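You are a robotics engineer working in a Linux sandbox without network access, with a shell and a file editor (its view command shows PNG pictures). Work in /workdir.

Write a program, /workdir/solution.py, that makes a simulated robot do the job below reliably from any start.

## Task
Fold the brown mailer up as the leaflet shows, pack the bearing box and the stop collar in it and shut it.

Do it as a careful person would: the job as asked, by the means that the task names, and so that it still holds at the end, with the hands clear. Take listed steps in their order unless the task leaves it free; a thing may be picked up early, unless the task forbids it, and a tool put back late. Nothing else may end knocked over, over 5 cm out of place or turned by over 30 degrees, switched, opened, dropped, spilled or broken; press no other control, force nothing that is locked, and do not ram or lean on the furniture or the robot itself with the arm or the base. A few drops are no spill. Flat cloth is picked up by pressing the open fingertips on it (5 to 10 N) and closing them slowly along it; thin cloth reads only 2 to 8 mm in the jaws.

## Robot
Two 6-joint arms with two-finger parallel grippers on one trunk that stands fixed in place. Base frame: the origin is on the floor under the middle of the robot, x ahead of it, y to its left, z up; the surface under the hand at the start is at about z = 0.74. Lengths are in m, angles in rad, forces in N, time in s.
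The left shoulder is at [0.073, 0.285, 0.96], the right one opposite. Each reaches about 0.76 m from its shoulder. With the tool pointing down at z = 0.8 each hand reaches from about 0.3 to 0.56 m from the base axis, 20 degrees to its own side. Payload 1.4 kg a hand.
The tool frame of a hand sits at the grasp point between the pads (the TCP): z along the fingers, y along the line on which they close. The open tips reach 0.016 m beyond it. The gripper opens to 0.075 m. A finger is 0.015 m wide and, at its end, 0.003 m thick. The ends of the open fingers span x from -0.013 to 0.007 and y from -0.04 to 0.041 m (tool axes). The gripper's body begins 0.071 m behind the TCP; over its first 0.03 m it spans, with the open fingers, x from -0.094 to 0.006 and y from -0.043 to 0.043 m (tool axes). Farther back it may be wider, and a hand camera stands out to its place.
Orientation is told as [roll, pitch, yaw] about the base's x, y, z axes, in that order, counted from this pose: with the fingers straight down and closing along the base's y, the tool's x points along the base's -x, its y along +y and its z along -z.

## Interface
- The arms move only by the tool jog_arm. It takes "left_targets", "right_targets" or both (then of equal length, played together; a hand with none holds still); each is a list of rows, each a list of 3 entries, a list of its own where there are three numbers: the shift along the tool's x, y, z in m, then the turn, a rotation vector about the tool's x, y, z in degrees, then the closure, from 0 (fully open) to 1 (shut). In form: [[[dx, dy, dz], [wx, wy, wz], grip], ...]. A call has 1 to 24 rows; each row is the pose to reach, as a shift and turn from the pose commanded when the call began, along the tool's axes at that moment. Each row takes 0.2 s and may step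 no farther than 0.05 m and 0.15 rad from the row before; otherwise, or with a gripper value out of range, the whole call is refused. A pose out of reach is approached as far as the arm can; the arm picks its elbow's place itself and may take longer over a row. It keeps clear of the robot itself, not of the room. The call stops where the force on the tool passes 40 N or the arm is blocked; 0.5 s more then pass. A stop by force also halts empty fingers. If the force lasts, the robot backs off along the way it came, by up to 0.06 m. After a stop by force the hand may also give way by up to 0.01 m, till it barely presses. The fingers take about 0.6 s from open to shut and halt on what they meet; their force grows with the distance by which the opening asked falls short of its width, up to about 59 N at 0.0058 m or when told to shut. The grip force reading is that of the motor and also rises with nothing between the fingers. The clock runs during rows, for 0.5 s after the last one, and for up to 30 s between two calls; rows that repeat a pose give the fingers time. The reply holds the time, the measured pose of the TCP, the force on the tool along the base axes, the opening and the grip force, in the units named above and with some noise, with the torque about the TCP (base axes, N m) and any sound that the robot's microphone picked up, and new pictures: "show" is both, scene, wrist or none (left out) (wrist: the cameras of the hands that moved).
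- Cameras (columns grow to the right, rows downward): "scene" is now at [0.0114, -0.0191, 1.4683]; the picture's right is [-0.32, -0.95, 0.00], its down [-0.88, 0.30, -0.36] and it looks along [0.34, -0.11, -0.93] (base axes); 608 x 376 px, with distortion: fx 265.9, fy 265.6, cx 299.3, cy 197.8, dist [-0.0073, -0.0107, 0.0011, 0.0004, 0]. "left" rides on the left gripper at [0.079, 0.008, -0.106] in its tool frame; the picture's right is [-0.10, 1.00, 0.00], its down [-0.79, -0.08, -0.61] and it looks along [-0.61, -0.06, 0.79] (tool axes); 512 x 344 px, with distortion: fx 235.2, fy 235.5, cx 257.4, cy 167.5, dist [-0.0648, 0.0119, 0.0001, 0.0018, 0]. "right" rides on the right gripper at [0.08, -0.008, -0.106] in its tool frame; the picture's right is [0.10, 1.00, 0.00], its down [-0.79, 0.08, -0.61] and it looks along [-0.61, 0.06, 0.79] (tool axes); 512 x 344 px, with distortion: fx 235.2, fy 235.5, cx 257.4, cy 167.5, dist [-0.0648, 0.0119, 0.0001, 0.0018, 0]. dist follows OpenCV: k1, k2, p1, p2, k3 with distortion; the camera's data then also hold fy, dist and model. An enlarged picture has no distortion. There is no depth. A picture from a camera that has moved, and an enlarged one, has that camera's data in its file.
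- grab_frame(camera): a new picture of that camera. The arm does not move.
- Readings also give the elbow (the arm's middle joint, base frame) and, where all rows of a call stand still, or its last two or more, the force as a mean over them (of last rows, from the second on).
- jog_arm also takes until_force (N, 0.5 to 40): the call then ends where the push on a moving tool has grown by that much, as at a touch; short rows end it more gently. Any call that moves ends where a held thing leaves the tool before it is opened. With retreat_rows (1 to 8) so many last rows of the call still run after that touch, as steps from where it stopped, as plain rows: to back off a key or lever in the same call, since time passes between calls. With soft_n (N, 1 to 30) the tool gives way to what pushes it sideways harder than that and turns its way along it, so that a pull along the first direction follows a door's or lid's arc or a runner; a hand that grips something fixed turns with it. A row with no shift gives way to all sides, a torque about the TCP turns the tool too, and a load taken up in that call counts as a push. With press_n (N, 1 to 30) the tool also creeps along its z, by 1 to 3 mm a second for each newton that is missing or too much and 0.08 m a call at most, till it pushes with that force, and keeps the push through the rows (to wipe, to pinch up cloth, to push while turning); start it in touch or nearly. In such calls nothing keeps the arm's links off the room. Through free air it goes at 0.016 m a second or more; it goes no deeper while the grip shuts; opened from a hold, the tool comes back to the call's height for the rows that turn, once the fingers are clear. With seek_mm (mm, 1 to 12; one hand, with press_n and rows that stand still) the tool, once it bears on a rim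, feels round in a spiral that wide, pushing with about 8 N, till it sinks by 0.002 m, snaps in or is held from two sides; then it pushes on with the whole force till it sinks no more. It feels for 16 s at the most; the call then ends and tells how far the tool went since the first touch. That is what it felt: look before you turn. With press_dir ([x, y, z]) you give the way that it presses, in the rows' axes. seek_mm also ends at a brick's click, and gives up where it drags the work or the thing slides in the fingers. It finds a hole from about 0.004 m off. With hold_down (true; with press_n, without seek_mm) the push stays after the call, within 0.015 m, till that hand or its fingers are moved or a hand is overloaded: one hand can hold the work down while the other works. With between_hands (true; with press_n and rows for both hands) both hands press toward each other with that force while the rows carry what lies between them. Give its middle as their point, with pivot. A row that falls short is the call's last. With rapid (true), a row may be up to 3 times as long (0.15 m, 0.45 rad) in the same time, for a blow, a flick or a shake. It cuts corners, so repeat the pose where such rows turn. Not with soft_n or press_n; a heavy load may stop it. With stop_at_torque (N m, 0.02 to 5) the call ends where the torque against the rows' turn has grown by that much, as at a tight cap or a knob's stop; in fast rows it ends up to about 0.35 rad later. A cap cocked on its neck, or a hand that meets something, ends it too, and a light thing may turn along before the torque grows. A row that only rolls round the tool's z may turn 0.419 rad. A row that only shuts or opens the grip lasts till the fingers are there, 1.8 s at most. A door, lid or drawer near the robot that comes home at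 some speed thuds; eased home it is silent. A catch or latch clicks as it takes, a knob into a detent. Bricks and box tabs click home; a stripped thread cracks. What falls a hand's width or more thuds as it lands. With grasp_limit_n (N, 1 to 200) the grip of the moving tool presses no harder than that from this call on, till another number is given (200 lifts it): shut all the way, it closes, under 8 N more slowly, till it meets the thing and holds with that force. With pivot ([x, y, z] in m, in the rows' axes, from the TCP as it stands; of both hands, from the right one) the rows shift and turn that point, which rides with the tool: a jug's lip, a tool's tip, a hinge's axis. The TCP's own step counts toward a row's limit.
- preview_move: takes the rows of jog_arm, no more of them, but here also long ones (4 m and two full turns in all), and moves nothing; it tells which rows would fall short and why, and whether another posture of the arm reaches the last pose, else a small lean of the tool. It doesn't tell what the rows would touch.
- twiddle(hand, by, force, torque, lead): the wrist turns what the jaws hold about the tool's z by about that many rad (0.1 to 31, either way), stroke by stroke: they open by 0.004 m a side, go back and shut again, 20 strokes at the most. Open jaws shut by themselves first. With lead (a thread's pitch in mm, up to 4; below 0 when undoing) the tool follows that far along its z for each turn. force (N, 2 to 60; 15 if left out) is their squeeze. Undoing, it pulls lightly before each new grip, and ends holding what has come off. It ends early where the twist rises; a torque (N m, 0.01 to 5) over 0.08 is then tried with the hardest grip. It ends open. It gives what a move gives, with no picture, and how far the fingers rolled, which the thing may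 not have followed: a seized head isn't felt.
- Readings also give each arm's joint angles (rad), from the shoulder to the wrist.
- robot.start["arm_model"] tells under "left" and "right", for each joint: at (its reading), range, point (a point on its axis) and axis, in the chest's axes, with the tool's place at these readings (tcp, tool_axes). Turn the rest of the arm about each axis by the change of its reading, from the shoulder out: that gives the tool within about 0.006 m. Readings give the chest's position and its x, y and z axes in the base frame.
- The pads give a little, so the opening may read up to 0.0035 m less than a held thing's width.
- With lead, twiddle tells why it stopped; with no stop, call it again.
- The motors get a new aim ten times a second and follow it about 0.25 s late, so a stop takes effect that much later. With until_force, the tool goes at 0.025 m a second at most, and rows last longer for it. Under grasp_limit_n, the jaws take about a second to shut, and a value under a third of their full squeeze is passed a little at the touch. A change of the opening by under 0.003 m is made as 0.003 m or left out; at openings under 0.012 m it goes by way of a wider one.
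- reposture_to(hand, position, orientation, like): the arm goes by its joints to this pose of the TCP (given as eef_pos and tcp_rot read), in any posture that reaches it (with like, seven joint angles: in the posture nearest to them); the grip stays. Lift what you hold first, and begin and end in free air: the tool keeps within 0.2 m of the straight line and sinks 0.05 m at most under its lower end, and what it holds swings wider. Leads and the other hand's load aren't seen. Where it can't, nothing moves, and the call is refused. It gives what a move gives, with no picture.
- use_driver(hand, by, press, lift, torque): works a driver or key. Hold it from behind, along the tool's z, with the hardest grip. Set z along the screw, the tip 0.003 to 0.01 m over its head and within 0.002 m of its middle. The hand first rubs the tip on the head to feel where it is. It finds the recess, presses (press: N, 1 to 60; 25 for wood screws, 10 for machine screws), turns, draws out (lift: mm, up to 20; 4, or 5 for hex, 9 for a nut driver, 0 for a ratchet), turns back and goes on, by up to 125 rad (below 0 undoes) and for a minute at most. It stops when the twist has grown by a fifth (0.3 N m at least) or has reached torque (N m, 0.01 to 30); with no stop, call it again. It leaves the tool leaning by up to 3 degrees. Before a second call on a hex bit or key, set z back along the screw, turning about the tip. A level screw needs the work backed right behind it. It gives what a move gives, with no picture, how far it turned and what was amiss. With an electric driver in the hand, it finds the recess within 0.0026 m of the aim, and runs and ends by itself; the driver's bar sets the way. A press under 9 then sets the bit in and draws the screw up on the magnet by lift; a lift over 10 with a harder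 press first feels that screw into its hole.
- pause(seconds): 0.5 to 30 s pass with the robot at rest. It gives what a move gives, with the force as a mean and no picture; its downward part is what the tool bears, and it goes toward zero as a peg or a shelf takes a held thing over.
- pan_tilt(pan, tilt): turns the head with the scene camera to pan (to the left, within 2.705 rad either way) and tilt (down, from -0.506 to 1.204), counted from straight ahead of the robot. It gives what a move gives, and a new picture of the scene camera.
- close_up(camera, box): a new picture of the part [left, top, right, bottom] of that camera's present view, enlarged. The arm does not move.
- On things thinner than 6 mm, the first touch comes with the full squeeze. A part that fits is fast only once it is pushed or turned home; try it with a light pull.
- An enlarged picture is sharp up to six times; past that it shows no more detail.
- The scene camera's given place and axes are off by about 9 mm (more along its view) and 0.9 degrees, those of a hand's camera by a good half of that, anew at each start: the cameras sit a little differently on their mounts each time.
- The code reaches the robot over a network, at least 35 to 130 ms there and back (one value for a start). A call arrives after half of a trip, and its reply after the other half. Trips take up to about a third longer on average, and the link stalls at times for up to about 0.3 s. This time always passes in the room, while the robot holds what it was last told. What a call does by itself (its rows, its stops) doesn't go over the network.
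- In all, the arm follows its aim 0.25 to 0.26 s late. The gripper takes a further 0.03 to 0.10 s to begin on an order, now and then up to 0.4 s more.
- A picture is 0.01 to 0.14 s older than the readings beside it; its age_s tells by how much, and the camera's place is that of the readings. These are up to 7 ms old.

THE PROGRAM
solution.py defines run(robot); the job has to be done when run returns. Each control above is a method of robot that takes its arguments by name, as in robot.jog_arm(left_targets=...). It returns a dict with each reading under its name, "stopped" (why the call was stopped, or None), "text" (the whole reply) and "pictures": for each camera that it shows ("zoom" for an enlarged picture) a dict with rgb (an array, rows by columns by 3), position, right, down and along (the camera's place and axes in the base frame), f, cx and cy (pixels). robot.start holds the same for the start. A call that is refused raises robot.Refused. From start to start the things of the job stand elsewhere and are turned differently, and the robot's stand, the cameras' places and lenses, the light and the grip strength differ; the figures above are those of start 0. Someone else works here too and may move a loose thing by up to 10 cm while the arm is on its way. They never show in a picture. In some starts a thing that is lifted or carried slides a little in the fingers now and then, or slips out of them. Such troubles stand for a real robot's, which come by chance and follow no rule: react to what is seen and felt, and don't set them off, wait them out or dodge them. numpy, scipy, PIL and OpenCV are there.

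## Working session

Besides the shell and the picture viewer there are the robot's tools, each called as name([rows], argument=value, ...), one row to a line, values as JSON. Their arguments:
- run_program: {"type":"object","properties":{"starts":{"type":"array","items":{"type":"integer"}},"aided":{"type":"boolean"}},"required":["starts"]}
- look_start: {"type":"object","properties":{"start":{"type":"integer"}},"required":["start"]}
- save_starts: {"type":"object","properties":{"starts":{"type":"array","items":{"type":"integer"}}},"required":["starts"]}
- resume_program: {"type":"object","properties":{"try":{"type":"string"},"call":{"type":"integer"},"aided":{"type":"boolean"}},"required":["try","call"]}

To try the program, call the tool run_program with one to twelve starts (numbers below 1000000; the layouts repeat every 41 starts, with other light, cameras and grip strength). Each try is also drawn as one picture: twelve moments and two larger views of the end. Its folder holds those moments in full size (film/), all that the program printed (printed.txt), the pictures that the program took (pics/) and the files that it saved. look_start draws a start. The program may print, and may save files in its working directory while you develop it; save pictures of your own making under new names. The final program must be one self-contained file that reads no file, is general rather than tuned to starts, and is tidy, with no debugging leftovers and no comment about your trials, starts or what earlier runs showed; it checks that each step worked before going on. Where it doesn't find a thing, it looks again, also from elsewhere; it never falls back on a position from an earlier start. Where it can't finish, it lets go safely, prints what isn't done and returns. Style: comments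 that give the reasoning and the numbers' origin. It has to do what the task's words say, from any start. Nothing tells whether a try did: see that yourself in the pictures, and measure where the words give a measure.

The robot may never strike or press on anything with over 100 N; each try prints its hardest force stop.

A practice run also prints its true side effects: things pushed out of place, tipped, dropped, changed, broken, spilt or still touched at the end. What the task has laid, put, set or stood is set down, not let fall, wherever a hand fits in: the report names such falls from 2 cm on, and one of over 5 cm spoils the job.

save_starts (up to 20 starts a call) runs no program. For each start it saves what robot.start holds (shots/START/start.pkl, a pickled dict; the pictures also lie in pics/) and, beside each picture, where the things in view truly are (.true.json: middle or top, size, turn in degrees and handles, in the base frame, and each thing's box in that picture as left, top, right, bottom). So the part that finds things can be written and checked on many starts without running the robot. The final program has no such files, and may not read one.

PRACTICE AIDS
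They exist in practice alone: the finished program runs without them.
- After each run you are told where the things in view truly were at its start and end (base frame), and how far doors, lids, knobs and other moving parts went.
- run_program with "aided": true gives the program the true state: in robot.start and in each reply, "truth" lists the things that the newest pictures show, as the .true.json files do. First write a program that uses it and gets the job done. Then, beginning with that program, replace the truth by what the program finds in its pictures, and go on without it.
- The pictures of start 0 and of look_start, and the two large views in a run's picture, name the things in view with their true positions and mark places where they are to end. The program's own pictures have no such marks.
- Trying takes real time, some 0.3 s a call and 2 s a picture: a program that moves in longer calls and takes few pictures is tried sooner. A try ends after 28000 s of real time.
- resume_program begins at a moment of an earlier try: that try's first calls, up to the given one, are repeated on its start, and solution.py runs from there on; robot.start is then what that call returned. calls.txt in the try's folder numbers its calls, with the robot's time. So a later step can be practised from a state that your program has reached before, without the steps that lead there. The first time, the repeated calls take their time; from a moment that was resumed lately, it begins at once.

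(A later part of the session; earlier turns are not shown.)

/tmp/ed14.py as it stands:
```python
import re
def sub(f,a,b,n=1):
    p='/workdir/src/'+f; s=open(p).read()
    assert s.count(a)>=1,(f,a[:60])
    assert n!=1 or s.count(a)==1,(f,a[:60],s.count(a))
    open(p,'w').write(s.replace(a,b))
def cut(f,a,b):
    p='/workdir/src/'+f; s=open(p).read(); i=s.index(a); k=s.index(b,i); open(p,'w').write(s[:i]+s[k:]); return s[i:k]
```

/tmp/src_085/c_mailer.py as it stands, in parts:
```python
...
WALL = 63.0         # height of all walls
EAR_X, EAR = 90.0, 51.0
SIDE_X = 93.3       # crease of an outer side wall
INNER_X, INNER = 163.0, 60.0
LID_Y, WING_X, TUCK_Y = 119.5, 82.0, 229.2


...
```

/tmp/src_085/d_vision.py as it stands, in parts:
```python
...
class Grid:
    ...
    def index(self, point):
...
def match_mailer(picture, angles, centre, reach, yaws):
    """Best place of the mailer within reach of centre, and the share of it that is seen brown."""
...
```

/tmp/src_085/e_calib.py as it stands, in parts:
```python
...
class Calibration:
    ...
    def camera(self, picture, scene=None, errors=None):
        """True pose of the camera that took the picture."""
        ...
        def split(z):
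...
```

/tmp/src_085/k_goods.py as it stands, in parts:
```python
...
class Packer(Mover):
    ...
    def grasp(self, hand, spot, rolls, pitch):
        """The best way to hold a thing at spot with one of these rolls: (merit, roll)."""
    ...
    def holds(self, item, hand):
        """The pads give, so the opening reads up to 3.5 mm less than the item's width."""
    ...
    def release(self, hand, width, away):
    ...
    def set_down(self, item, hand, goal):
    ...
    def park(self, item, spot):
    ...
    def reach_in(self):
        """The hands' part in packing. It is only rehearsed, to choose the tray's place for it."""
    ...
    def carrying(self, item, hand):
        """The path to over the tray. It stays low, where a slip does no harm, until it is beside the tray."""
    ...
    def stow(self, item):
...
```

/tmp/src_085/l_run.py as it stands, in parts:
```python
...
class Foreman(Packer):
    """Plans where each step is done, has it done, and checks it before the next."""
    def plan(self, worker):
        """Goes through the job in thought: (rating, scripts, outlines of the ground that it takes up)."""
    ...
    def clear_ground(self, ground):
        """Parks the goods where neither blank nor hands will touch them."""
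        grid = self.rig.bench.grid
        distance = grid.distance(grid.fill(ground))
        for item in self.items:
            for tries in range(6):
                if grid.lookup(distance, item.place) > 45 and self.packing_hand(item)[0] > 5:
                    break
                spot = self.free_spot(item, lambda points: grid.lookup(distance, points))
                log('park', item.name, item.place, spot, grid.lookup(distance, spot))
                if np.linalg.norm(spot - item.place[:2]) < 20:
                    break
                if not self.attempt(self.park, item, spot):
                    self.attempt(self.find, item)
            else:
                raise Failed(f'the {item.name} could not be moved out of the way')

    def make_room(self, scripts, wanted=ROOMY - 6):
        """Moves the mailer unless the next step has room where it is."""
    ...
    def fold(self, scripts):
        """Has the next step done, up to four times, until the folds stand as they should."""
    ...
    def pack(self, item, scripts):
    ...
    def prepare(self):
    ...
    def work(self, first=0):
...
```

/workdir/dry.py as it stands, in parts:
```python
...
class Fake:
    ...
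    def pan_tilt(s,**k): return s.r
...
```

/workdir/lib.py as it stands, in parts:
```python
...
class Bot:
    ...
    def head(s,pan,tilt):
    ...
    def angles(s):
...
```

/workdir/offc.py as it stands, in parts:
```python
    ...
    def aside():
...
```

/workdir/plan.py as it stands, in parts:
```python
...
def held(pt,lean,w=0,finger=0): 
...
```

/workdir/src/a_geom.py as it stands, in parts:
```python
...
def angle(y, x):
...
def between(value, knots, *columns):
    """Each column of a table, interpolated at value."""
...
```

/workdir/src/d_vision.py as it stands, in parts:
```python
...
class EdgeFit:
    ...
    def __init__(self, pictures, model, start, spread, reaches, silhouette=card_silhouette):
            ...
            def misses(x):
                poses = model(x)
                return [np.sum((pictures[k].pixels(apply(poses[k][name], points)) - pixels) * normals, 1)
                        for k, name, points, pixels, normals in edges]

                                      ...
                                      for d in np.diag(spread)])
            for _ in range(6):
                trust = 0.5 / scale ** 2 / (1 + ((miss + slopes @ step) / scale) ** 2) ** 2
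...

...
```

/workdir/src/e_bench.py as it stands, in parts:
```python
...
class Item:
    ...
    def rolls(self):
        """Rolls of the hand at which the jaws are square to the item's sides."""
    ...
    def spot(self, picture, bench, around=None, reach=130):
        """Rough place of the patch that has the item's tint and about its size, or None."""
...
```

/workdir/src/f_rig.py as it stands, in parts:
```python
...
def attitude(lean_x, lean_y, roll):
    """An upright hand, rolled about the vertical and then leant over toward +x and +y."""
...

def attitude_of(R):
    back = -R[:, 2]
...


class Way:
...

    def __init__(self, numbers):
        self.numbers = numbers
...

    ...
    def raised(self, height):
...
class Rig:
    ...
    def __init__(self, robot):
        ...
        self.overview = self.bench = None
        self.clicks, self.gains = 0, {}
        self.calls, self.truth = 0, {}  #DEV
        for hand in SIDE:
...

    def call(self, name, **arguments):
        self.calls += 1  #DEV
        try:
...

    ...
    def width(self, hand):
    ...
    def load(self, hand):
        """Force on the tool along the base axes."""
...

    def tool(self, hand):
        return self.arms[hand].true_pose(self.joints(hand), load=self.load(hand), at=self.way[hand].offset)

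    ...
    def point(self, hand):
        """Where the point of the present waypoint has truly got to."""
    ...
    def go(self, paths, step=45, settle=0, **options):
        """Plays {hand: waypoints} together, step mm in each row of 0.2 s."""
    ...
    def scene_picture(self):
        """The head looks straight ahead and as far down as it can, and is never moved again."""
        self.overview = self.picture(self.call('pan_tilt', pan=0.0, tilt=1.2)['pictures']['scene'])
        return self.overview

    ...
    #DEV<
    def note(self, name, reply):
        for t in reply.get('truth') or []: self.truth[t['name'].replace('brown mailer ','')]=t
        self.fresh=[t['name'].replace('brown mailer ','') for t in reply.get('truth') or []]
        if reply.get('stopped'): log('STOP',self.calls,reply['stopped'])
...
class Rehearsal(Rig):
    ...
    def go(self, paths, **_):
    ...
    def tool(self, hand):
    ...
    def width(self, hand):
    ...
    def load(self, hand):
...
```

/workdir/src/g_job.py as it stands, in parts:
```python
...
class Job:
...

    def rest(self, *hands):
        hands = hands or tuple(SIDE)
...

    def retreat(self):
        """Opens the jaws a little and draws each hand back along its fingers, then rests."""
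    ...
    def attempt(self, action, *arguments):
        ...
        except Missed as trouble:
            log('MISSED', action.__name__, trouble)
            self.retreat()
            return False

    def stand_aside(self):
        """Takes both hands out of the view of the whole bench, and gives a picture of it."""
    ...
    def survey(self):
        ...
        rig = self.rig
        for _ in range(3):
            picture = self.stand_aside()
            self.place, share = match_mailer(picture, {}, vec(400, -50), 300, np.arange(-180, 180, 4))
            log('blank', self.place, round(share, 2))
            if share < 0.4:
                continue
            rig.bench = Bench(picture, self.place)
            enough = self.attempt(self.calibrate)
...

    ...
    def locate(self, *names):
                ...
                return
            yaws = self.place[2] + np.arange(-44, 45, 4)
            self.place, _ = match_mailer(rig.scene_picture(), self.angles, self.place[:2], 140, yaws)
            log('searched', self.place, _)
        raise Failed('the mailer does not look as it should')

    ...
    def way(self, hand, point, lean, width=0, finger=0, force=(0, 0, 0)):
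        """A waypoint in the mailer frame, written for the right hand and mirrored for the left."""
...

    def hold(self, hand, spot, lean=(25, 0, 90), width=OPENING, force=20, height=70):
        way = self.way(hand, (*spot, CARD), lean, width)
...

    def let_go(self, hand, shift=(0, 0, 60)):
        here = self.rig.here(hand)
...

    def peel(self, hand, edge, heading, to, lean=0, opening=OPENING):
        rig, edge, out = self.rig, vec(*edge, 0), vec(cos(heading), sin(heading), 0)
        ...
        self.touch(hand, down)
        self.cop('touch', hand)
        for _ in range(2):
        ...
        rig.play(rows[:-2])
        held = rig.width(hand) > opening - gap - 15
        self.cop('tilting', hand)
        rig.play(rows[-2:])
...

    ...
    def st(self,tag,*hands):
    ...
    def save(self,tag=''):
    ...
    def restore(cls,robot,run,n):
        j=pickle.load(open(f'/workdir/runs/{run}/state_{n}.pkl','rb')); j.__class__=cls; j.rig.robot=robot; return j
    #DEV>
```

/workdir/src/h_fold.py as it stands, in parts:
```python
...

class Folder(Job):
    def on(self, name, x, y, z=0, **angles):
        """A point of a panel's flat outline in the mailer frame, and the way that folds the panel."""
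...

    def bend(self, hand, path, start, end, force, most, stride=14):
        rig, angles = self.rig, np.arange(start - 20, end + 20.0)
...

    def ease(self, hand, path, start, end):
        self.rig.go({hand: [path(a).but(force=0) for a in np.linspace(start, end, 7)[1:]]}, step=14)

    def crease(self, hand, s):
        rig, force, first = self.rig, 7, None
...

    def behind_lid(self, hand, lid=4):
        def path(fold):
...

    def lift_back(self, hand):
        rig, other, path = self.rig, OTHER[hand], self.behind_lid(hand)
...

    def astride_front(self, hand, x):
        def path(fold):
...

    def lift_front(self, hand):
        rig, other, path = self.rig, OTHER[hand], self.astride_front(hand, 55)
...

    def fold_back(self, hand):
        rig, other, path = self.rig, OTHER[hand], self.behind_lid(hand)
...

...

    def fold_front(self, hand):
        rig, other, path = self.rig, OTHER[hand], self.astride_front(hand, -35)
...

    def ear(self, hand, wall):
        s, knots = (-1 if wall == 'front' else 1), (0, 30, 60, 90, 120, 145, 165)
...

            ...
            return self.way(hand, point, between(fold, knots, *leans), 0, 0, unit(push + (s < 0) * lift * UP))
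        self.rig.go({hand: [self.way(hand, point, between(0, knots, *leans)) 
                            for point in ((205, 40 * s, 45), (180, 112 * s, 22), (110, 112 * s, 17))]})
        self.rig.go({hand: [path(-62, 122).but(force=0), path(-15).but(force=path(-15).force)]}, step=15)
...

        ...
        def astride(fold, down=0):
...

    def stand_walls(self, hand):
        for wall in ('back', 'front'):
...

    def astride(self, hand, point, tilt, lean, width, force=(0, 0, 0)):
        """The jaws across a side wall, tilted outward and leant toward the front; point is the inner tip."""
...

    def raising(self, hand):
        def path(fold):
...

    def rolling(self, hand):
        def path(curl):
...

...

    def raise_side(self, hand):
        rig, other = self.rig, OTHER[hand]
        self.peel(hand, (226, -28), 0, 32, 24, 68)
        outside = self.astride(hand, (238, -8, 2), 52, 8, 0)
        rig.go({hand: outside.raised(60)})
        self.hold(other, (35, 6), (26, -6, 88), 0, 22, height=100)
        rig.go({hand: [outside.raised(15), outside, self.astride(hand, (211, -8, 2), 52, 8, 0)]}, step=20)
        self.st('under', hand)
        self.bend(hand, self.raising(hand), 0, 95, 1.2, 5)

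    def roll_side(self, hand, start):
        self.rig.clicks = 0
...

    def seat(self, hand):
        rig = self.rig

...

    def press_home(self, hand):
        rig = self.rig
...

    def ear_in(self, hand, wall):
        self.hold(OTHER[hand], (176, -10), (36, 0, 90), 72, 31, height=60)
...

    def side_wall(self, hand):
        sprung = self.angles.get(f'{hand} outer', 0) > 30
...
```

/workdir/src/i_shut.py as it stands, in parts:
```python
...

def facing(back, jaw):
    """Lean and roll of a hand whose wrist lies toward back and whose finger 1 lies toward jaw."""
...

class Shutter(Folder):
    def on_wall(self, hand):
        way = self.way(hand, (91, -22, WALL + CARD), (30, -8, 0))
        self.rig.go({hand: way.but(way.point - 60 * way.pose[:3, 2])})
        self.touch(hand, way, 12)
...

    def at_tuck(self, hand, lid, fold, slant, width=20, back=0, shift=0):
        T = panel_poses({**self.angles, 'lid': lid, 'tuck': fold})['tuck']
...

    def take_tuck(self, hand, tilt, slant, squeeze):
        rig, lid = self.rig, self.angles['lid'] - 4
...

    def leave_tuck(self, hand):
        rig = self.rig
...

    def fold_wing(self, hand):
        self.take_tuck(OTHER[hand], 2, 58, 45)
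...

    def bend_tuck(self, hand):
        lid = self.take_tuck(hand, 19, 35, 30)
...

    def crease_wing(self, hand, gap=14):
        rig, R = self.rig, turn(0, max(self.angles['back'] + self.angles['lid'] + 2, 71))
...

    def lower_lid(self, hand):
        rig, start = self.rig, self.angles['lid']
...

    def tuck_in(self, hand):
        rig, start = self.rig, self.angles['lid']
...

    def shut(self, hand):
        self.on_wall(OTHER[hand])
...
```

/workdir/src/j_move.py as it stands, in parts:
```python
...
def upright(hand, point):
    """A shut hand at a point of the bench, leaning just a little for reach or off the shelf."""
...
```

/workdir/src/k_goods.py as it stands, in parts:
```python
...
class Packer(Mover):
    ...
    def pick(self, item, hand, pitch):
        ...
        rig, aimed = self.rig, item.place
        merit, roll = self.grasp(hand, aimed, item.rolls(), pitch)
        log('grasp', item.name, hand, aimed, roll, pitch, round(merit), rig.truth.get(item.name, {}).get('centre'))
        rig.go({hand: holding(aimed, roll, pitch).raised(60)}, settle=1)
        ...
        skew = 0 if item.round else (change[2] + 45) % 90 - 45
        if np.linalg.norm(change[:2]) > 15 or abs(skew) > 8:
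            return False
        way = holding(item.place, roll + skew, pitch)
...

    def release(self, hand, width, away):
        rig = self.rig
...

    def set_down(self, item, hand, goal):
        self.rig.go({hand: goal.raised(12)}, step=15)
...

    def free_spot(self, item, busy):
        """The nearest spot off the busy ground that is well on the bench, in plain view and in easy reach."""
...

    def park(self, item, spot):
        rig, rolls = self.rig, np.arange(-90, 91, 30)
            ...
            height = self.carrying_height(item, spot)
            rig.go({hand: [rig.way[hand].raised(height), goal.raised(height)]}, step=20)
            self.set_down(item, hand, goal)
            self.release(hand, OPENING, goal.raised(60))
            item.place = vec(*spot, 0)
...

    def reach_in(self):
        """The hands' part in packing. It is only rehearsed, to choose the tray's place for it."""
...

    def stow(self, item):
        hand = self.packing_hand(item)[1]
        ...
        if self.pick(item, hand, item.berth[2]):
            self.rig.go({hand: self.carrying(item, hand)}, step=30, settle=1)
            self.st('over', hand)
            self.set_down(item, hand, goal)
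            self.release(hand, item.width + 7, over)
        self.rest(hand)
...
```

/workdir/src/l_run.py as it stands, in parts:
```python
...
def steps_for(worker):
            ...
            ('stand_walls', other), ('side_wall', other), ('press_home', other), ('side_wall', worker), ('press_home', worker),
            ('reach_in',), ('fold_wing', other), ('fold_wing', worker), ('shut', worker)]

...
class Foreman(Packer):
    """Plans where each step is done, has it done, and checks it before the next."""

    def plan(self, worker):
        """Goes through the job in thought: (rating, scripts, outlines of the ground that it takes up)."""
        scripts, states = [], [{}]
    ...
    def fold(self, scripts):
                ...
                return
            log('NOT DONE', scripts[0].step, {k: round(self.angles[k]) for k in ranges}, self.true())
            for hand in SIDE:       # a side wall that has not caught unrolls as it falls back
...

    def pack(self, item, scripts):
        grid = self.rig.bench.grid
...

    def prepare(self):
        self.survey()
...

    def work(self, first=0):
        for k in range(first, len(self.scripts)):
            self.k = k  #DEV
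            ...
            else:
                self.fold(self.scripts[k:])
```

```bash
cd /workdir; cp -r src /tmp/src_087; cat > /tmp/e2.py <<'E'
exec(open('/tmp/ed14.py').read())
def doc(f,head,text):
    """puts a docstring under the line head"""
    ind=' '*(len(head)-len(head.lstrip())+4); lines=text.strip('\n').split('\n')
    body=ind+'"""'+lines[0]+''.join('\n'+(ind+l if l else '') for l in lines[1:])+'"""\n'
    sub(f,head+'\n',head+'\n'+body)
f='h_fold.py'
sub(f,'class Folder(Job):\n','''# ---------------------------------------------------------------- folding the tray

class Folder(Job):
    """Pictures 2 to 5 of the leaflet: front and back wall, ears and side walls.

    One hand folds while the other holds the blank, which weighs only 0.5 N. Card springs back:
    a long crease comes to rest at 0.62 of the angle it was bent to, less 9 degrees, and an ear's
    at 0.55, less 3. So a fold that is to stand at 90 degrees is first bent to about 160.

    Coordinates are those of way() and follow from the die cut. The tables of leans keep hand,
    camera and wrist clear of the card, of the bench and of the other hand all along a fold."""

''')
doc(f,'    def bend(self, hand, path, start, end, force, most, stride=14):','''Pushes a flap from start to end degrees, and tells how far it got.

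path(fold) is the fingertip's waypoint at that angle, with a unit force the way that folds.
The arm gives way by 6 mm to the newton, so the force is found on the way: what the tip lags
is added, at a little under the arm's 0.17 N/mm. Over most newtons, the flap has jammed.''')
doc(f,'    def ease(self, hand, path, start, end):','Goes back along the path without force, so that the flap follows instead of snapping back.')
doc(f,'    def crease(self, hand, s):','''Presses the back (s = 1) or front wall (-1) on to 156 degrees, and gives the push's direction.

From 135 degrees on, its ears bear on the flat side flaps and are bent outward, which takes
some 22 N. The force may run 9 N ahead of what is felt at first, and then grows by 2 N a time.
The wall yields to the first 7 N at about 141 degrees, which halves the error in its angle.''')
doc(f,'    def behind_lid(self, hand, lid=4):','''Path of the shut tips behind the lid, which is the lever that folds the back wall.

The lid's own crease gives by some 4 degrees. Past the upright the tips move down onto the
wall itself, and they drag toward its foot so that the blank is pressed down, not along.''')
doc(f,'    def lift_back(self, hand):','''Raises lid and back wall, so that they stay at about 45 degrees and a hand gets behind them.

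A wing is peeled up, and the shut tips slide under it and on under the lid.''')
doc(f,'    def astride_front(self, hand, x):',"Path of the jaws across the front wall. The outer finger pushes, 11 mm below the wall's edge.")
doc(f,'    def lift_front(self, hand):','Peels the front wall up, gets a finger under it and bends it to where it stays at about 35 degrees.')
doc(f,'    def fold_back(self, hand):','''Overbends the back wall and, while it is pinned down, bends the lid's crease backward.

The lid then leans out by 25 degrees, and leaves the tray open to the hands and the camera.''')
doc(f,'    def fold_front(self, hand):','Overbends the front wall, with the other hand pressing on the far side flap.')
doc(f,'    def ear(self, hand, wall):','''Comes round behind an ear, which folding its wall has bent outward, and overbends it inward.

A front ear is also pushed upward, or its lower edge would rub along the side flap.''')
sub(f,"between(0, knots, *leans)) \n","between(0, knots, *leans))\n")
doc(f,'    def stand_walls(self, hand):','Stands the back and the front wall upright.')
doc(f,'    def raising(self, hand):',"Path of the inner finger under a side flap's end, while the flap rises and its end curls a little.")
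doc(f,'    def rolling(self, hand):','''Path that rolls the top and the inner wall over, curl degrees in all.

The inner finger pulls the inner wall down, and the outer one stands behind the outer wall.''')
doc(f,'    def raise_side(self, hand):',"Peels a side flap's end up, which leaves it 9 mm off the bench, slides under it and stands the flap up.")
sub(f,'''        outside = self.astride(hand, (238, -8, 2), 52, 8, 0)
''','''        outside = self.astride(hand, (238, -8, 1), 52, 8, 0)
''')
sub(f,'''        rig.go({hand: [outside.raised(15), outside, self.astride(hand, (211, -8, 2), 52, 8, 0)]}, step=20)
''','''        rig.go({hand: [outside.raised(15), outside]}, step=20)
        rig.go({hand: self.astride(hand, (211, -8, 0), 52, 8, 0)}, step=9)
''')
doc(f,'    def roll_side(self, hand, start):',"Rolls the inner wall down into the tray, and ends with the jaws low across the double wall.")
doc(f,'    def seat(self, hand):','''Pinches the double wall to its 10 mm and brings the inner wall's tabs into their slots.

The tabs then still bear on the slots' edge by a few tenths of a mm. They slip in as the
lightly shut jaws are pushed down the wall, which shows as the hand sinking.''')
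doc(f,'    def press_home(self, hand):',"Presses on top of a side wall until its two tabs click. For a second try the wall is seated anew.")
doc(f,'    def ear_in(self, hand, wall):',"Folds one ear in, with the other hand pressing on the far side flap.")
doc(f,'    def side_wall(self, hand):',"Raises one side wall and rolls it over the ears; one that has sprung open is taken as it stands.")

f='i_shut.py'
sub(f,'def facing(back, jaw):','# ---------------------------------------------------------------- shutting the lid\n\ndef facing(back, jaw):')
sub(f,'class Shutter(Folder):\n','''class Shutter(Folder):
    """Pictures 6 and 7 of the leaflet: wings, tuck and lid. The packed tray slides at 1 N, so it is always held."""

''')
doc(f,'    def on_wall(self, hand):',"Holds the tray down by the top of a side wall, outside the lid's way.")
doc(f,'    def at_tuck(self, hand, lid, fold, slant, width=20, back=0, shift=0):','''The jaws round the tuck at these angles, the hand in its plane and slanted toward its own side.

back draws the hand off along the fingers, and shift moves it toward the tuck's inner face.''')
doc(f,'    def take_tuck(self, hand, tilt, slant, squeeze):','''Grips the tuck, tilted inward so far that the arm reaches it, and gives the lid's angle.

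The lid reads 4 degrees too far shut in the pictures. The jaws come in wide open.''')
doc(f,'    def leave_tuck(self, hand):',"Takes the force off the tuck before letting go, or the arm would fling the tray.")
doc(f,'    def fold_wing(self, hand):',"Folds a wing in while the other hand holds the lid by its tuck.")
doc(f,'    def bend_tuck(self, hand):',"Turns the gripped tuck to 106 degrees, from which it comes back to about 55.")
doc(f,'    def crease_wing(self, hand, gap=14):','''Overbends a wing with the outer finger, and then pinches it against the lid.

A wing has to stand at a full 90 degrees to pass inside the side wall. That takes 170, and
more force than the lid's crease bears, so the last of it is done between the jaws.''')
doc(f,'    def lower_lid(self, hand):',"Pushes the lid down to 78 degrees, so that it stays at about 40 with the wings' corners in the tray.")
doc(f,'    def tuck_in(self, hand):','''Guides the tuck in behind the front wall with one finger, and presses the lid shut with the other.

Bent to 114 degrees, the tuck's edge passes 10 mm inside the wall as the lid sinks to 71.''')
doc(f,'    def shut(self, hand):',"Bends the tuck, lowers the lid and tucks it in, with a look after each; what already stands is left so.")

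f='g_job.py'
doc(f,'    def rest(self, *hands):',"Takes the hands, or both, to their resting places.")
doc(f,'    def hold(self, hand, spot, lean=(25, 0, 90), width=OPENING, force=20, height=70):',"Presses the blank onto the bench at spot. The push runs partly along the fingers, where the arm is stiff.")
doc(f,'    def let_go(self, hand, shift=(0, 0, 60)):',"Takes the force off first, since the soft arm would spring on, and then moves away by shift.")
doc(f,'    def peel(self, hand, edge, heading, to, lean=0, opening=OPENING):','''Lifts a flap that lies flat on the bench; heading points out over its edge.

Card cannot be pinched off a bench. So one fingertip presses on it just inside the flap's
crease, and the other stands on the bench 6 mm outside the edge. The jaws close on the edge
with 9 N, too little to buckle it. Then the hand tilts about the inner tip, up to the angle
to, which leaves the flap standing at about 10 degrees. The tilt starts in small steps, so
that the outer tip leaves the bench before it can lose the edge.''')
sub(f,"        held = rig.width(hand) > opening - gap - 15\n","        held = rig.width(hand) > opening - gap - 15      # jaws that have missed the edge close on\n")
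# look for the blank from elsewhere, too
sub(f,'''        for _ in range(3):
            picture = self.stand_aside()
            self.place, share''','''        for pan in (0.3, -0.3, 0, 0):
            picture = self.stand_aside()
            self.place, share''')
sub(f,'''            if share < 0.4:
                continue
''','''            if share < 0.4:     # a whole blank scores about twice that; look again with the head turned
                rig.pan = pan
                continue
''')
sub(f,"            log('MISSED', action.__name__, trouble)\n","            log('MISSED', action.__name__, trouble)\n            print(f'{action.__name__} was broken off: {trouble}')\n")
sub('f_rig.py','''        """The head looks straight ahead and as far down as it can, and is never moved again."""
        self.overview = self.picture(self.call('pan_tilt', pan=0.0, tilt=1.2)['pictures']['scene'])''','''        """The head looks as far down as it can. Once the blank is found it stays put, and so stays calibrated."""
        self.overview = self.picture(self.call('pan_tilt', pan=self.pan, tilt=1.2)['pictures']['scene'])''')
sub('f_rig.py',"        self.clicks, self.gains = 0, {}\n        self.calls","        self.clicks, self.gains, self.pan = 0, {}, 0.0\n        self.calls")
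sub('f_rig.py','''    #DEV<
    def note(''','''    #DEV<
    pan=0.0
    def note(''')
doc('f_rig.py',"    def call(self, name, **arguments):","Uses one of the robot's controls, keeps its readings and counts the clicks that were heard.")
doc('f_rig.py',"    def tool(self, hand):","Where the tool truly is, with the gears' give under its present load.")
doc('f_rig.py',"def attitude_of(R):","The inverse of attitude().")

f='k_goods.py'
doc(f,'    def release(self, hand, width, away):',"Opens the jaws to width where the hand rests, and draws it away.")
doc(f,'    def set_down(self, item, hand, goal):',"Lowers the item to 4 mm beyond its floor, so that it stands there before the jaws open.")
sub(f,'''    def free_spot(self, item, busy):''','''    def carry(self, item, hand, path, step):
        """Takes the item along the path and sets it down at its end; after a stop, where it came from."""
        rig, source = self.rig, self.rig.way[hand]
        try:
            rig.go({hand: path[:-1]}, step=step, settle=1)
            self.st('over', hand)
            self.set_down(item, hand, path[-1])
        except Missed:
            if self.holds(item, hand):
                height = max(rig.point(hand)[2], path[-2].point[2]) - source.point[2]
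                rig.go({hand: [path[-2], source.raised(height)]}, step=20)
                self.set_down(item, hand, source)
            raise

    def free_spot(self, item, busy):''')
sub(f,'''            rig.go({hand: [rig.way[hand].raised(height), goal.raised(height)]}, step=20)
            self.set_down(item, hand, goal)
''','''            self.carry(item, hand, [rig.way[hand].raised(height), goal.raised(height), goal], 20)
''')
sub(f,'''            self.rig.go({hand: self.carrying(item, hand)}, step=30, settle=1)
            self.st('over', hand)
            self.set_down(item, hand, goal)
''','''            self.carry(item, hand, self.carrying(item, hand) + [goal], 30)
''')
doc(f,'    def park(self, item, spot):',"Moves the item to a spot on the bench, and looks where it has come to lie.")
doc(f,'    def stow(self, item):',"Sets the item into the tray. There the jaws have room to open by 7 mm only.")
sub(f,"    def reach_in(self):","    def packing(self):")
sub(f,'''        merit, roll = self.grasp(hand, aimed, item.rolls(), pitch)
        log('grasp', item.name, hand, aimed, roll, pitch, round(merit), ''','''        roll = self.grasp(hand, aimed, item.rolls(), pitch)[1]
        log('grasp', item.name, hand, aimed, roll, pitch, ''')
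sub(f,"        if np.linalg.norm(change[:2]) > 15 or abs(skew) > 8:\n","        if np.linalg.norm(change[:2]) > 15 or abs(skew) > 8:    # it has been moved, so the grasp is chosen anew\n")
sub('l_run.py',"'reach_in'","'packing'",3)
sub('g_job.py',"            self.place, _ = match_mailer(rig.scene_picture(), self.angles, self.place[:2], 140, yaws)\n            log('searched', self.place, _)","            self.place = match_mailer(rig.scene_picture(), self.angles, self.place[:2], 140, yaws)[0]\n            log('searched', self.place)")
sub('g_job.py',"            yaws = self.place[2] + np.arange(-44, 45, 4)\n","            # It has been shoved or moved, so it is sought in the whole view, up to 140 mm away.\n            yaws = self.place[2] + np.arange(-44, 45, 4)\n")

f='l_run.py'
doc(f,'    def pack(self, item, scripts):',"Gets the item into the tray; one that lies awkwardly is first moved, or the tray moved off it.")
doc(f,'    def prepare(self):',"Finds everything, chooses the hand that folds the long walls, and clears the ground for that plan.")
cut(f,"    def work(self, first=0):","        for k in range(first")
cut(f,"        for k in range(first","self.fold(self.scripts[k:])")
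sub(f,"self.fold(self.scripts[k:])",'''    def work(self):
        """Does the steps in their order; self.scripts holds those that are still to do."""
        while self.scripts:
            if self.scripts[0].step == ('packing',):
                self.make_room(self.scripts)
                self.save('before pack')  #DEV
                for item in self.items:
                    self.pack(item, self.scripts)
            else:
                self.fold(self.scripts)
            self.scripts = self.scripts[1:]


def run(robot):
    foreman = Foreman(robot)
    try:
        foreman.prepare()
        foreman.work()
        print('The mailer is folded, packed and shut.')
        log('FINISHED')
    except Exception as trouble:    # whatever went wrong, the hands are not left pressing on anything
        import traceback; log(traceback.format_exc()[-700:])  #DEV
        foreman.retreat()
        steps = ', '.join(' '.join(script.step).replace('_', ' ') for script in foreman.scripts)
        print(f'Gave up: {trouble}. Not done: {steps or "all of the folding, packing and shutting"}.')''')
sub(f,'''    """Plans where each step is done, has it done, and checks it before the next."""
''','''    """Plans where each step is done, has it done, and checks it before the next."""

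    scripts = ()
''')
sub(f,"            log('NOT DONE', scripts[0].step,","            print(f'{name} has not worked:', ', '.join(f'{fold} at {self.angles[fold]:.0f} degrees' for fold in ranges))\n            log('NOT DONE', scripts[0].step,")
sub('g_job.py',"j.__class__=cls; j.rig.robot=robot; return j","""j.__class__=cls; j.rig.robot=robot
        if hasattr(j,'k'): j.scripts=j.scripts[j.k:]; del j.k
        for s in j.scripts:
            if s.step==('reach_in',): s.step=('packing',)
        return j""")
E
python /tmp/e2.py; tail -42 src/l_run.py | head -22
cat > /tmp/sol_main.py <<'E'
import sys; sys.path.insert(0,'/workdir/src')
import l_run
def run(robot):
    l_run.run(robot)
    robot.pan_tilt(pan=2.5,tilt=-0.5)
E
cat > res <<'E'
#!/bin/bash
# res RUN_startK N [steps]: solution.py that goes on from a saved state
cat > /workdir/solution.py <<EOF
import sys; sys.path.insert(0,'/workdir/src')
from l_run import *
def run(robot):
    j=Foreman.restore(robot,'$1',$2)
    try:
        if ${3:-0}:
            for _ in range(${3:-0}): j.fold(j.scripts); j.scripts=j.scripts[1:]
        else: j.work()
        log('FINISHED')
    except Exception:
        import traceback; log(traceback.format_exc()[-700:])
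    robot.pan_tilt(pan=2.5,tilt=-0.5)
EOF
E
chmod +x res; ./res 087_start8 159; python -c "import pyflakes" ; python -c "import pycodestyle"
```

```text
                if (outer := self.angles.get(f'{hand} outer', 0)) < 75:
                    self.angles[f'{hand} top'], self.angles[f'{hand} inner'] = (47, 65) if outer > 30 else (0, 0)
        raise Failed(f'the step {name} did not succeed')

    def pack(self, item, scripts):
        grid = self.rig.bench.grid
        for _ in range(8):
            ground = grid.distance(grid.fill(footprint(self.place, {})))
            if self.packing_hand(item)[0] > -5:
                self.make_room(scripts)
                self.attempt(self.stow, item)
            elif max(self.access(item).values()) > -8:
                self.attempt(self.park, item, self.free_spot(item, lambda points: grid.lookup(ground, points) - 30))
            else:
                self.attempt(self.drag, self.place + (*(50 * unit((self.place - item.place)[:2])), 0))
            self.locate()
            if self.packed(item):
                return
            self.attempt(self.find, item)
        raise Failed(f'the {item.name} could not be packed')

    def prepare(self):Traceback (most recent call last):
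  File "/tmp/e2.py", line 131, in <module>
    doc('f_rig.py',"    def tool(self, hand):","Where the tool truly is, with the gears' give under its present load.")
    ~~~^^^^^^^^^^^^^^^^^^^^^^^^^^^^^^^^^^^^^^^^^^^^^^^^^^^^^^^^^^^^^^^^^^^^^^^^^^^^^^^^^^^^^^^^^^^^^^^^^^^^^^^^^^^^^^^^
  File "/tmp/e2.py", line 6, in doc
    sub(f,head+'\n',head+'\n'+body)
    ~~~^^^^^^^^^^^^^^^^^^^^^^^^^^^^
  File "<string>", line 5, in sub
AssertionError: ('f_rig.py', '    def tool(self, hand):\n', 2)
Traceback (most recent call last):
  File "<string>", line 1, in <module>
    import pyflakes
ModuleNotFoundError: No module named 'pyflakes'
Traceback (most recent call last):
  File "<string>", line 1, in <module>
    import pycodestyle
ModuleNotFoundError: No module named 'pycodestyle'
```

```bash
cd /workdir; python - <<'E'
s=open('/tmp/e2.py').read()
head=s[:s.index("f='h_fold.py'")]
i=s.index("doc('f_rig.py',\"    def tool"); j=s.index('\n',i)
rest='''sub('f_rig.py',"    def tool(self, hand):\\n        return self.arms",'    def tool(self, hand):\\n        """Where the tool truly is, with the gears\\' give under its present load."""\\n        return self.arms')'''+s[j:]
open('/tmp/e3.py','w').write(head+rest)
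E
python /tmp/e3.py; tail -30 src/l_run.py | head -12
cat > build.py <<'E'
"""Joins src/ into one file without the development hooks."""
import ast,re,sys
ORDER='a_geom b_arm c_mailer d_vision e_calib e_bench f_rig g_job h_fold i_shut j_move k_goods l_run'.split()
parts=[open('/workdir/src/header.txt').read().rstrip()]
for m in ORDER:
    out=[]; skip=False
    for line in open(f'/workdir/src/{m}.py').read().split('\n'):
        if line.strip()=='#DEV<': skip=True
        elif line.strip()=='#DEV>': skip=False
        elif not skip and not line.rstrip().endswith('#DEV'): out.append(line.rstrip())
    parts.append('\n'.join(out).strip('\n'))
text=parts[0]+'\n'+'\n\n\n'.join(parts[1:])+'\n'
lines=text.split('\n'); drop=set()
for node in ast.walk(ast.parse(text)):
    if isinstance(node,ast.Expr) and isinstance(node.value,ast.Call) and ast.unparse(node.value.func) in('log','self.st','self.cop','self.snap'):
        drop|=set(range(node.lineno-1,node.end_lineno))
text='\n'.join(l for i,l in enumerate(lines) if i not in drop)
text=re.sub(r'\n{4,}','\n\n\n',text)
tree=ast.parse(text)
assert not re.search(r'DEV|\blog\(|truth|pickle|open\(',text.replace('np.log(','')),re.search(r'.*(DEV|\blog\(|truth|pickle|open\().*',text.replace('np.log(','')).group(0)
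# unused names
for fn in ast.walk(tree):
    if isinstance(fn,ast.FunctionDef):
        st={n.id for n in ast.walk(fn) if isinstance(n,ast.Name) and isinstance(n.ctx,ast.Store)}|{a.arg for a in fn.args.args}
        ld={n.id for n in ast.walk(fn) if isinstance(n,ast.Name) and isinstance(n.ctx,ast.Load)}
        if u:=st-ld-{'_','self'}: print('unused in',fn.name,u)
for node in ast.walk(tree):
    names=[node.name] if isinstance(node,(ast.FunctionDef,ast.ClassDef)) else [t.id for a in node.targets for t in ast.walk(a) if isinstance(t,ast.Name)] if isinstance(node,ast.Assign) and node in tree.body else []
    for n in names:
        if len(re.findall(rf'\b{n}\b',text))<2 and n not in('run','__init__'): print('never used',n)
loads={n.attr for n in ast.walk(tree) if isinstance(n,ast.Attribute) and isinstance(n.ctx,ast.Load)}
print('attributes only stored:',{n.attr for n in ast.walk(tree) if isinstance(n,ast.Attribute) and isinstance(n.ctx,ast.Store)}-loads)
print(len(text.split('\n')),'lines; over 132:',[i+1 for i,l in enumerate(text.split('\n')) if len(l)>132])
open(sys.argv[1] if len(sys.argv)>1 else '/workdir/built.py','w').write(text)
E
cat > src/header.txt <<'E'
"""Folds the brown mailer as the leaflet shows, packs the bearing box and the stop collar, and shuts it.

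The program goes about it in this way:
1. It finds the flat blank, and uses its known outline to calibrate both arms and all three cameras.
2. It finds the bench's edges, the leaflet and the goods, and rehearses every step in thought. That
   tells where on the bench each step has room, and whether the goods must first be moved aside.
3. It does the steps in the leaflet's order, sliding the mailer to a better place where one needs it.
   After each step it measures the folds in a picture, and repeats a step that has not worked.

The arms are soft, so a waypoint holds both a true pose and the force to exert there; the command
is worked out from the joints' give. Lengths are in mm, angles in degrees and forces in N.
"""
E
python build.py
cat > /tmp/sol_main.py <<'E'
import sys; sys.path.insert(0,'/workdir/src')
import l_run
def run(robot):
    l_run.run(robot)
    robot.pan_tilt(pan=2.5,tilt=-0.5)
E
cat > res <<'E'
#!/bin/bash
# res RUN_startK N [steps]: solution.py that goes on from a saved state
cat > /workdir/solution.py <<EOF
import sys; sys.path.insert(0,'/workdir/src')
from l_run import *
def run(robot):
    j=Foreman.restore(robot,'$1',$2)
    try:
        if ${3:-0}:
            for _ in range(${3:-0}): j.fold(j.scripts); j.scripts=j.scripts[1:]
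        else: j.work()
        log('FINISHED')
    except Exception:
        import traceback; log(traceback.format_exc()[-700:])
    robot.pan_tilt(pan=2.5,tilt=-0.5)
EOF
E
chmod +x res; ./res 087_start8 159
```

```text
        self.map_reach()
        _, self.scripts, ground = max((self.plan(worker) for worker in ('right', 'left')), key=lambda plan: plan[0])
        self.clear_ground(ground)
        self.locate()

    def work(self):
        """Does the steps in their order; self.scripts holds those that are still to do."""
        while self.scripts:
            if self.scripts[0].step == ('packing',):
                self.make_room(self.scripts)
                self.save('before pack')  #DEV
                for item in self.items:
unused in clear_ground {'tries'}
never used EAR
never used INNER
attributes only stored: set()
2400 lines; over 132: [1567, 1580, 1721, 1778, 2277]
```

```bash
cd /workdir; python - <<'E'
exec(open('/tmp/ed14.py').read())
sub('l_run.py',"for tries in range(6):","for _ in range(6):")
sub('c_mailer.py',"EAR_X, EAR = 90.0, 51.0\n","EAR_X = 90.0        # crease of an ear\n")
sub('c_mailer.py',"INNER_X, INNER = 163.0, 60.0\n","INNER_X = 163.0     # crease of an inner side wall\n")
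sub('c_mailer.py',"LID_Y, WING_X, TUCK_Y = 119.5, 82.0, 229.2\n","LID_Y, WING_X, TUCK_Y = 119.5, 82.0, 229.2      # creases of the lid, its wings and its tuck\n")
E
python build.py; for n in 1567 1580 1721 1778 2277; do sed -n ${n}p built.py; done
```

```text
attributes only stored: set()
2400 lines; over 132: [1567, 1580, 1721, 1778, 2277]
            edge, push = self.on('right inner', 223, -8, -CARD / 2 - 2, right_outer=fold, right_top=curl / 3, right_inner=2 * curl / 3)
            point, push = self.on('right inner', 201, y, -CARD / 2 - 1, right_outer=outer, right_top=curl - inner, right_inner=inner)
        rig.go({hand: [self.at_tuck(hand, lid, fold, slant, OPENING, 0, shift), self.at_tuck(hand, lid, fold, slant, 45, 0, -2)]}, step=15)
        rig.go({hand: [path(start, -30, 150).but(force=0), path(start, 26, 110).but(force=0), path(start, 26).but(force=0)]}, step=30)
                    ground += [apply(frame, block((-25, 25), (-25, 25), (0,))[[0, 1, 3, 2]] + (*grip[:2], 0)) for grip in grips.values()]
```

resume_program(try="087_start8", call=159, aided=true)

```text
start 8: the program ran to its end; ended at 1414 s after 578 calls; force stops 0; side effects: none; picture: runs/088_start8/film.png
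truly, at the start (base frame, m): brown mailer middle [0.38, -0.196, 0.741], turned -69.0 degrees; bearing box middle [0.391, 0.217, 0.749], turned 128.0 degrees; brown mailer inside top [0.384, -0.194, 0.743], turned -69.0 degrees; stop collar middle [0.55, -0.389, 0.748], turned 141.0 degrees; brown mailer right front ear middle [0.34, -0.334, 0.741], turned to -0.0 degrees (shut 90.0, open 0.0); brown mailer right inner wall middle [0.449, -0.377, 0.741], turned to 0.0 degrees (shut 90.0, open 0.0); brown mailer right wall top middle [0.437, -0.345, 0.741], turned to 0.0 degrees (shut 90.0, open 0.0); brown mailer right outer wall middle [0.424, -0.313, 0.741], turned to -0.0 degrees (shut 90.0, open 0.0); brown mailer front wall middle [0.298, -0.227, 0.741], turned to 0.0 degrees (shut 90.0, open 0.0)
truly, at the end (base frame, m): brown mailer middle [0.396, -0.043, 0.741], turned -95.0 degrees; bearing box middle [0.396, -0.022, 0.752], turned 174.0 degrees; brown mailer inside top [0.4, -0.044, 0.743], turned -95.0 degrees; brown mailer right wall top middle [0.388, -0.133, 0.805], turned to 89.3 degrees (shut 90.0, open 0.0); brown mailer left wall top middle [0.405, 0.047, 0.805], turned to 87.6 degrees (shut 90.0, open 0.0); brown mailer left front ear middle [0.373, 0.049, 0.772], turned to 89.5 degrees (shut 90.0, open 0.0); brown mailer right outer wall middle [0.387, -0.136, 0.773], turned to 89.6 degrees (shut 90.0, open 0.0); brown mailer right front ear middle [0.356, -0.13, 0.772], turned to 89.5 degrees (shut 90.0, open 0.0); brown mailer left outer wall middle [0.405, 0.05, 0.773], turned to 89.6 degrees (shut 90.0, open 0.0); brown mailer right inner wall middle [0.388, -0.129, 0.774], turned to 90.1 degrees (shut 90.0, open 0.0); brown mailer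 right lid wing middle [0.39, -0.124, 0.779], turned to 91.9 degrees (shut 90.0, open 0.0); brown mailer left inner wall middle [0.404, 0.043, 0.774], turned to 91.7 degrees (shut 90.0, open 0.0); brown mailer left lid wing middle [0.405, 0.037, 0.779], turned to 92.3 degrees (shut 90.0, open 0.0); brown mailer lid middle [0.397, -0.043, 0.802], turned to 91.4 degrees (shut 90.0, open 0.0); brown mailer front wall middle [0.34, -0.038, 0.773], turned to 89.3 degrees (shut 90.0, open 0.0); brown mailer tuck flap middle [0.343, -0.038, 0.772], turned to 88.2 degrees (shut 90.0, open 0.0)
truly, parts that move: brown mailer right front ear turns from 90 (shut) to 0 (open) degrees: -0 at the start, -71.4 to 156.3 on the way, 89.5 at the end; brown mailer right inner wall turns from 90 (shut) to 0 (open) degrees: 0 at the start, 0 to 107.8 on the way, 90.1 at the end; brown mailer right wall top turns from 90 (shut) to 0 (open) degrees: 0 at the start, -0.3 to 97.8 on the way, 89.3 at the end; brown mailer right outer wall turns from 90 (shut) to 0 (open) degrees: -0 at the start, -1.1 to 90.4 on the way, 89.6 at the end; brown mailer front wall turns from 90 (shut) to 0 (open) degrees: 0 at the start, 0 to 159.8 on the way, 89.3 at the end; brown mailer left outer wall turns from 90 (shut) to 0 (open) degrees: -0 at the start, -0.6 to 90.4 on the way, 89.6 at the end; brown mailer left wall top turns from 90 (shut) to 0 (open) degrees: 0 at the start, -0.4 to 98 on the way, 87.6 at the end; brown mailer left back ear turns from 90 (shut) to 0 (open) degrees: 0 at the start, -78.8 to 170.8 on the way, 89.5 at the end
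fold_back has not worked: back at 102 degrees, lid at 0 degrees, front at 34 degrees
fold_back has not worked: back at 102 degrees, lid at 0 degrees, front at 34 degrees
fold_back has not worked: back at 100 degrees, lid at 3 degrees, front at 34 degrees
ear_in has not worked: left front ear at -38 degrees, front at 83 degrees, back at 79 degrees
ear_in has not worked: left front ear at -38 degrees, front at 85 degrees, back at 79 degrees
```

```bash
cd /workdir; tr -s ' ' < runs/088_start8/log.txt | sed 's/\[ /[/g' | grep -E 'SAVED|pinned|let go| under l|opened|NOT DONE|^DONE|behind l|free l' | sed -n 1,44p | cut -c1-200; grep calibrated runs/087_start8/log.txt; tr -s ' ' < runs/087_start8/log.txt | sed -n 1,22p | cut -c1-150
```

```text
SAVED 159 before fold_back 318s
178 354s pinned r [46.8 -5.6 25.9] e[0. -1. -6.] F[-0.7 0.2 19.5] w0.0 | BW=162 FW=37 LBE=-76 lid=1 RBE=-76 RLW=18 M[426, -82, 741] -99.0
179 357s let go r [46.2 -5.6 26.6] e[-0. -1. -5.] F[-0.8 0.8 18.4] w0.0 | BW=162 FW=37 LBE=-78 lid=1 RBE=-78 RFE=-1 RLW=18 M[426, -82, 741] -99.0
180 361s under l [-59.3 -133.6 49. ] e[-1. 4. 5.] F[0.3 0. 1. ] w0.0 r [46.8 -5.6 26.2] e[0. -1. -6.] F[-2.2 -0.1 17.9] w0.0 | BW=162 FW=36 lid=3 RBE=-79 RFE=-2 RLW=16 TF=-1 M[425, -83, 741] -97.0
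184 367s opened l [-57.8 -51.3 150.3] e[0. 0. 1.] F[-0.6 -0.3 0.7] w0.0 r [47.8 -6. 25.8] e[1. -1. -6.] F[-0.8 0.5 18.5] w0.0 | BW=162 FW=36 LBE=-79 lid=2 RBE=-79 RFE=-2 RLW=16 M[425, -83, 741] -97.0
NOT DONE ('fold_back', 'right') {'back': 102, 'lid': 0, 'front': 34} | RBE=-45 RFE=-2 RLW=16 M[425, -84, 741] -97.0
SAVED 206 before fold_back 415s
229 456s pinned r [43.5 4.1 23.3] e[1. 1. 4.] F[1.3 -0.7 21.8] w0.0 | BW=163 FW=36 LBE=-79 lid=1 RBE=-79 RLW=16 M[427, -77, 741] -100.0
230 458s let go r [43.7 3.7 23.3] e[1. 0. 4.] F[1.6 -1.1 21.9] w0.0 | BW=163 FW=36 LBE=-79 lid=1 RBE=-79 RFE=-2 RLW=16 M[427, -77, 741] -100.0
231 462s under l [-58.4 -132.4 48.5] e[-0. 5. 4.] F[-0.7 0.3 1. ] w0.0 r [43.1 3.8 23.7] e[1. 1. 5.] F[-1.1 -0.3 21.6] w0.0 | BW=162 FW=36 lid=2 RBE=-79 RFE=-2 RLW=16 M[423, -78, 741] -97.0
236 469s opened l [-58. -35.8 154.9] e[0. -0. 0.] F[-0.6 -1.3 -0.1] w0.0 r [43.8 4.2 23.4] e[1. 1. 5.] F[0.1 0.3 21.4] w0.0 | BW=163 FW=36 LBE=-79 lid=2 RBE=-79 RFE=-2 RLW=16 M[423, -78, 741] -97.0
NOT DONE ('fold_back', 'right') {'back': 102, 'lid': 0, 'front': 34} | RBE=-45 RFE=-2 RLW=16 M[411, -79, 742] -99.0
SAVED 258 before fold_back 517s
281 558s pinned r [41.8 5.4 23.7] e[0. -0. 4.] F[-0.3 0.1 22.1] w0.0 | BW=162 FW=36 LBE=-79 lid=1 RBE=-79 RLW=16 M[425, -76, 741] -100.0
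282 560s let go r [42.5 5.4 23.5] e[1. -0. 3.] F[0.3 0.1 22.1] w0.0 | BW=163 FW=36 LBE=-79 lid=1 RBE=-79 RFE=-1 RLW=16 M[425, -76, 741] -100.0
283 564s under l [-60.3 -130.8 48.7] e[-2. 7. 5.] F[1.1 -0.2 0.2] w0.0 r [43.4 6.8 23.1] e[2. 1. 3.] F[0.3 2.5 20.6] w0.0 | BW=162 FW=36 lid=2 RBE=-79 RFE=-1 RLW=16 M[423, -77, 741] -98.0
287 570s opened l [-59.5 -51.5 150.2] e[-2. -0. 1.] F[-0.3 -1.4 0.5] w0.0 r [43.7 4.9 23.4] e[2. -1. 3.] F[0.6 0.2 21.2] w0.0 | BW=162 FW=36 LBE=-79 lid=2 RBE=-79 RFE=-2 RLW=16 M[423, -77, 741] -98.0
NOT DONE ('fold_back', 'right') {'back': 100, 'lid': 3, 'front': 34} | RBE=-45 RFE=-2 RLW=16 M[421, -78, 741] -98.0
SAVED 305 before fold_back 613s
328 654s pinned r [43. 3.6 24.2] e[0. 2. 5.] F[0.2 0.5 23. ] w0.0 | BW=163 FW=36 LBE=-79 lid=1 RBE=-79 RLW=16 M[431, -77, 741] -101.0
329 656s let go r [43. 4. 23.8] e[0. 2. 5.] F[0.8 1.4 21.8] w0.0 | BW=163 FW=36 LBE=-79 lid=1 RBE=-79 RFE=-2 RLW=16 M[431, -77, 741] -101.0
330 660s under l [-64.5 -135.8 43.5] e[-6. 2. -1.] F[-5.1 -0.6 0.9] w0.0 r [44.5 4.1 24.2] e[2. 2. 5.] F[-1.3 1.7 22.2] w0.0 | BW=163 FW=36 lid=-3 RBE=-79 RFE=-2 RLW=16 M[428, -79, 741] -98.0
335 667s opened l [-63.6 -35.5 152.2] e[-6. 5. -1.] F[-0.7 -1.6 -0.3] w0.0 r [45.7 2.9 24.1] e[3. 1. 5.] F[0.3 0.8 22.2] w0.0 | BW=162 FW=36 LBE=-79 lid=-65 RBE=-79 RFE=-2 RLW=16 TF=-1 M[428, -79, 741
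DONE ('fold_back', 'right') {'back': 95, 'lid': -24, 'front': 34} | LBE=-45 RBE=-45 RFE=-1 RLW=16 M[419, -80, 742] -100.0
SAVED 346 before fold_front 694s
DONE ('fold_front', 'right') {'front': 94, 'back': 93, 'lid': -21} | LBE=-45 LFE=-37 RBE=-45 RFE=-37 RLW=16 M[420, -82, 742] -99.0
SAVED 372 before ear_in 741s
DONE ('ear_in', 'right', 'back') {'right back ear': 86, 'front': 93, 'back': 82} | LBE=-45 LFE=-37 RBE=85 RFE=-37 RLW=16 M[419, -82, 741] -100.0
SAVED 390 before ear_in 773s
395 785s behind l [-128.4 71.8 7.7] e[-1. -1. -5.] F[-0.7 2.1 -0.4] w0.0 | BW=92 LBE=-3 LFE=-37 RBE=85 RFE=-37 M[419, -82, 742] -100.0
405 799s free l [-130.9 21.8 95.9] e[-0. -3. -7.] F[-0.8 2. -1.6] w0.0 | LBE=88 LFE=-37 RBE=85 RFE=-37 RLW=16 M[419, -82, 742] -100.0
DONE ('ear_in', 'left', 'back') {'left back ear': 90, 'front': 94, 'back': 77} | LBE=88 LFE=-37 RBE=85 RFE=-37 RLW=16 M[419, -82, 741] -100.0
SAVED 414 before ear_in 819s
DONE ('ear_in', 'right', 'front') {'right front ear': 85, 'front': 85, 'back': 79} | LBE=88 LFE=-37 RBE=85 RFE=81 RLW=16 M[453, -32, 741] -89.0
SAVED 431 before ear_in 851s
436 863s behind l [-127.7 -66.5 14.7] e[-0. 5. 1.] F[0.5 -0.6 -1.4] w0.0 | FW=87 LBE=88 LFE=-38 RBE=85 RFE=81 RLW=16 M[453, -32, 742] -89.0
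445 875s free l [-131.7 -25.1 94.9] e[-1. -2. -6.] F[-0.6 -0.1 -1.3] w0.0 | FW=87 LBE=88 LFE=-38 RBE=85 RFE=81 M[453, -32, 742] -89.0
NOT DONE ('ear_in', 'left', 'front') {'left front ear': -38, 'front': 83, 'back': 79} | LBE=88 LFE=-38 RBE=85 RFE=81 RLW=16 M[453, -31, 742] -89.0
SAVED 448 before ear_in 881s
453 893s behind l [-128. -66.8 13.6] e[-0. 5. 0.] F[1.3 -0.8 -1. ] w0.0 | FW=89 LBE=88 LFE=-39 RBE=85 RFE=81 RLW=16 M[454, -31, 742] -89.0
462 906s free l [-131.5 -27.1 97. ] e[-1. -3. -5.] F[0.5 0.3 -1.1] w0.0 | FW=89 LBE=88 LFE=-39 RBE=85 RFE=81 M[454, -31, 742] -89.0
NOT DONE ('ear_in', 'left', 'front') {'left front ear': -38, 'front': 85, 'back': 79} | LBE=88 LFE=-39 RBE=85 RFE=81 RLW=16 M[454, -30, 742] -89.0
SAVED 465 before ear_in 912s
470 924s behind l [-124.9 -73. 17.8] e[3. -1. 4.] F[-0.5 -1.5 1.5] w0.0 | FW=86 LBE=88 RBE=85 RFE=81 RLW=16 M[457, -31, 742] -90.0
calibrated 26 [ 382.08 -193.54  -69.13] [ 0.2  1.   0.7  7.2 -1.7  1.4] [ 0.   0.   0.4 -0.3  1.1 -1.2]
blank [ 392. -194. -68.] 1.07
sight None 239 0.95
sight left 71 0.59
sight left 108 0.91
 fingers 16 [ 2.8 5.1 2.9 -0. 0.1 0.1]
sight left 152 0.96
 fingers 20 [2.3 3.3 2.1 0.1 0.1 0.1]
sight left 91 0.97
 fingers 19 [2.3 5.1 3.4 0.1 0.2 0.2]
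sight left 141 0.94
 fingers 18 [ 2.9 4.8 3.9 0.1 -0. -0. ]
sight right 127 0.98
 fingers 19 [-0.2 4.3 -1. -0.1 0. 0. ]
sight right 98 0.97
 fingers 12 [-0.8 5.7 -1. -0.1 -0.1 -0.1]
sight right 129 0.92
 fingers 23 [ 0.5 3.5 -2.6 -0.2 0. -0.1]
sight right 100 0.93
 fingers 23 [-1.2 5.1 -1.7 -0.5 0.4 -0.3]
calibrated 26 [ 382.08 -193.54 -69.13] [ 0.2 1. 0.7 7.2 -1.7 1.4] [ 0. 0. 0.4 -0.3 1.1 -1.2]
locate () [ 382.1 -193.6 -69.1] moved [-0. -0.1 0. ] 239 0.95 iou 0.968 | M[380, -196, 741] -69.0
 item bearing box [391.5 217.2 38.2] miss 0.9 36
```

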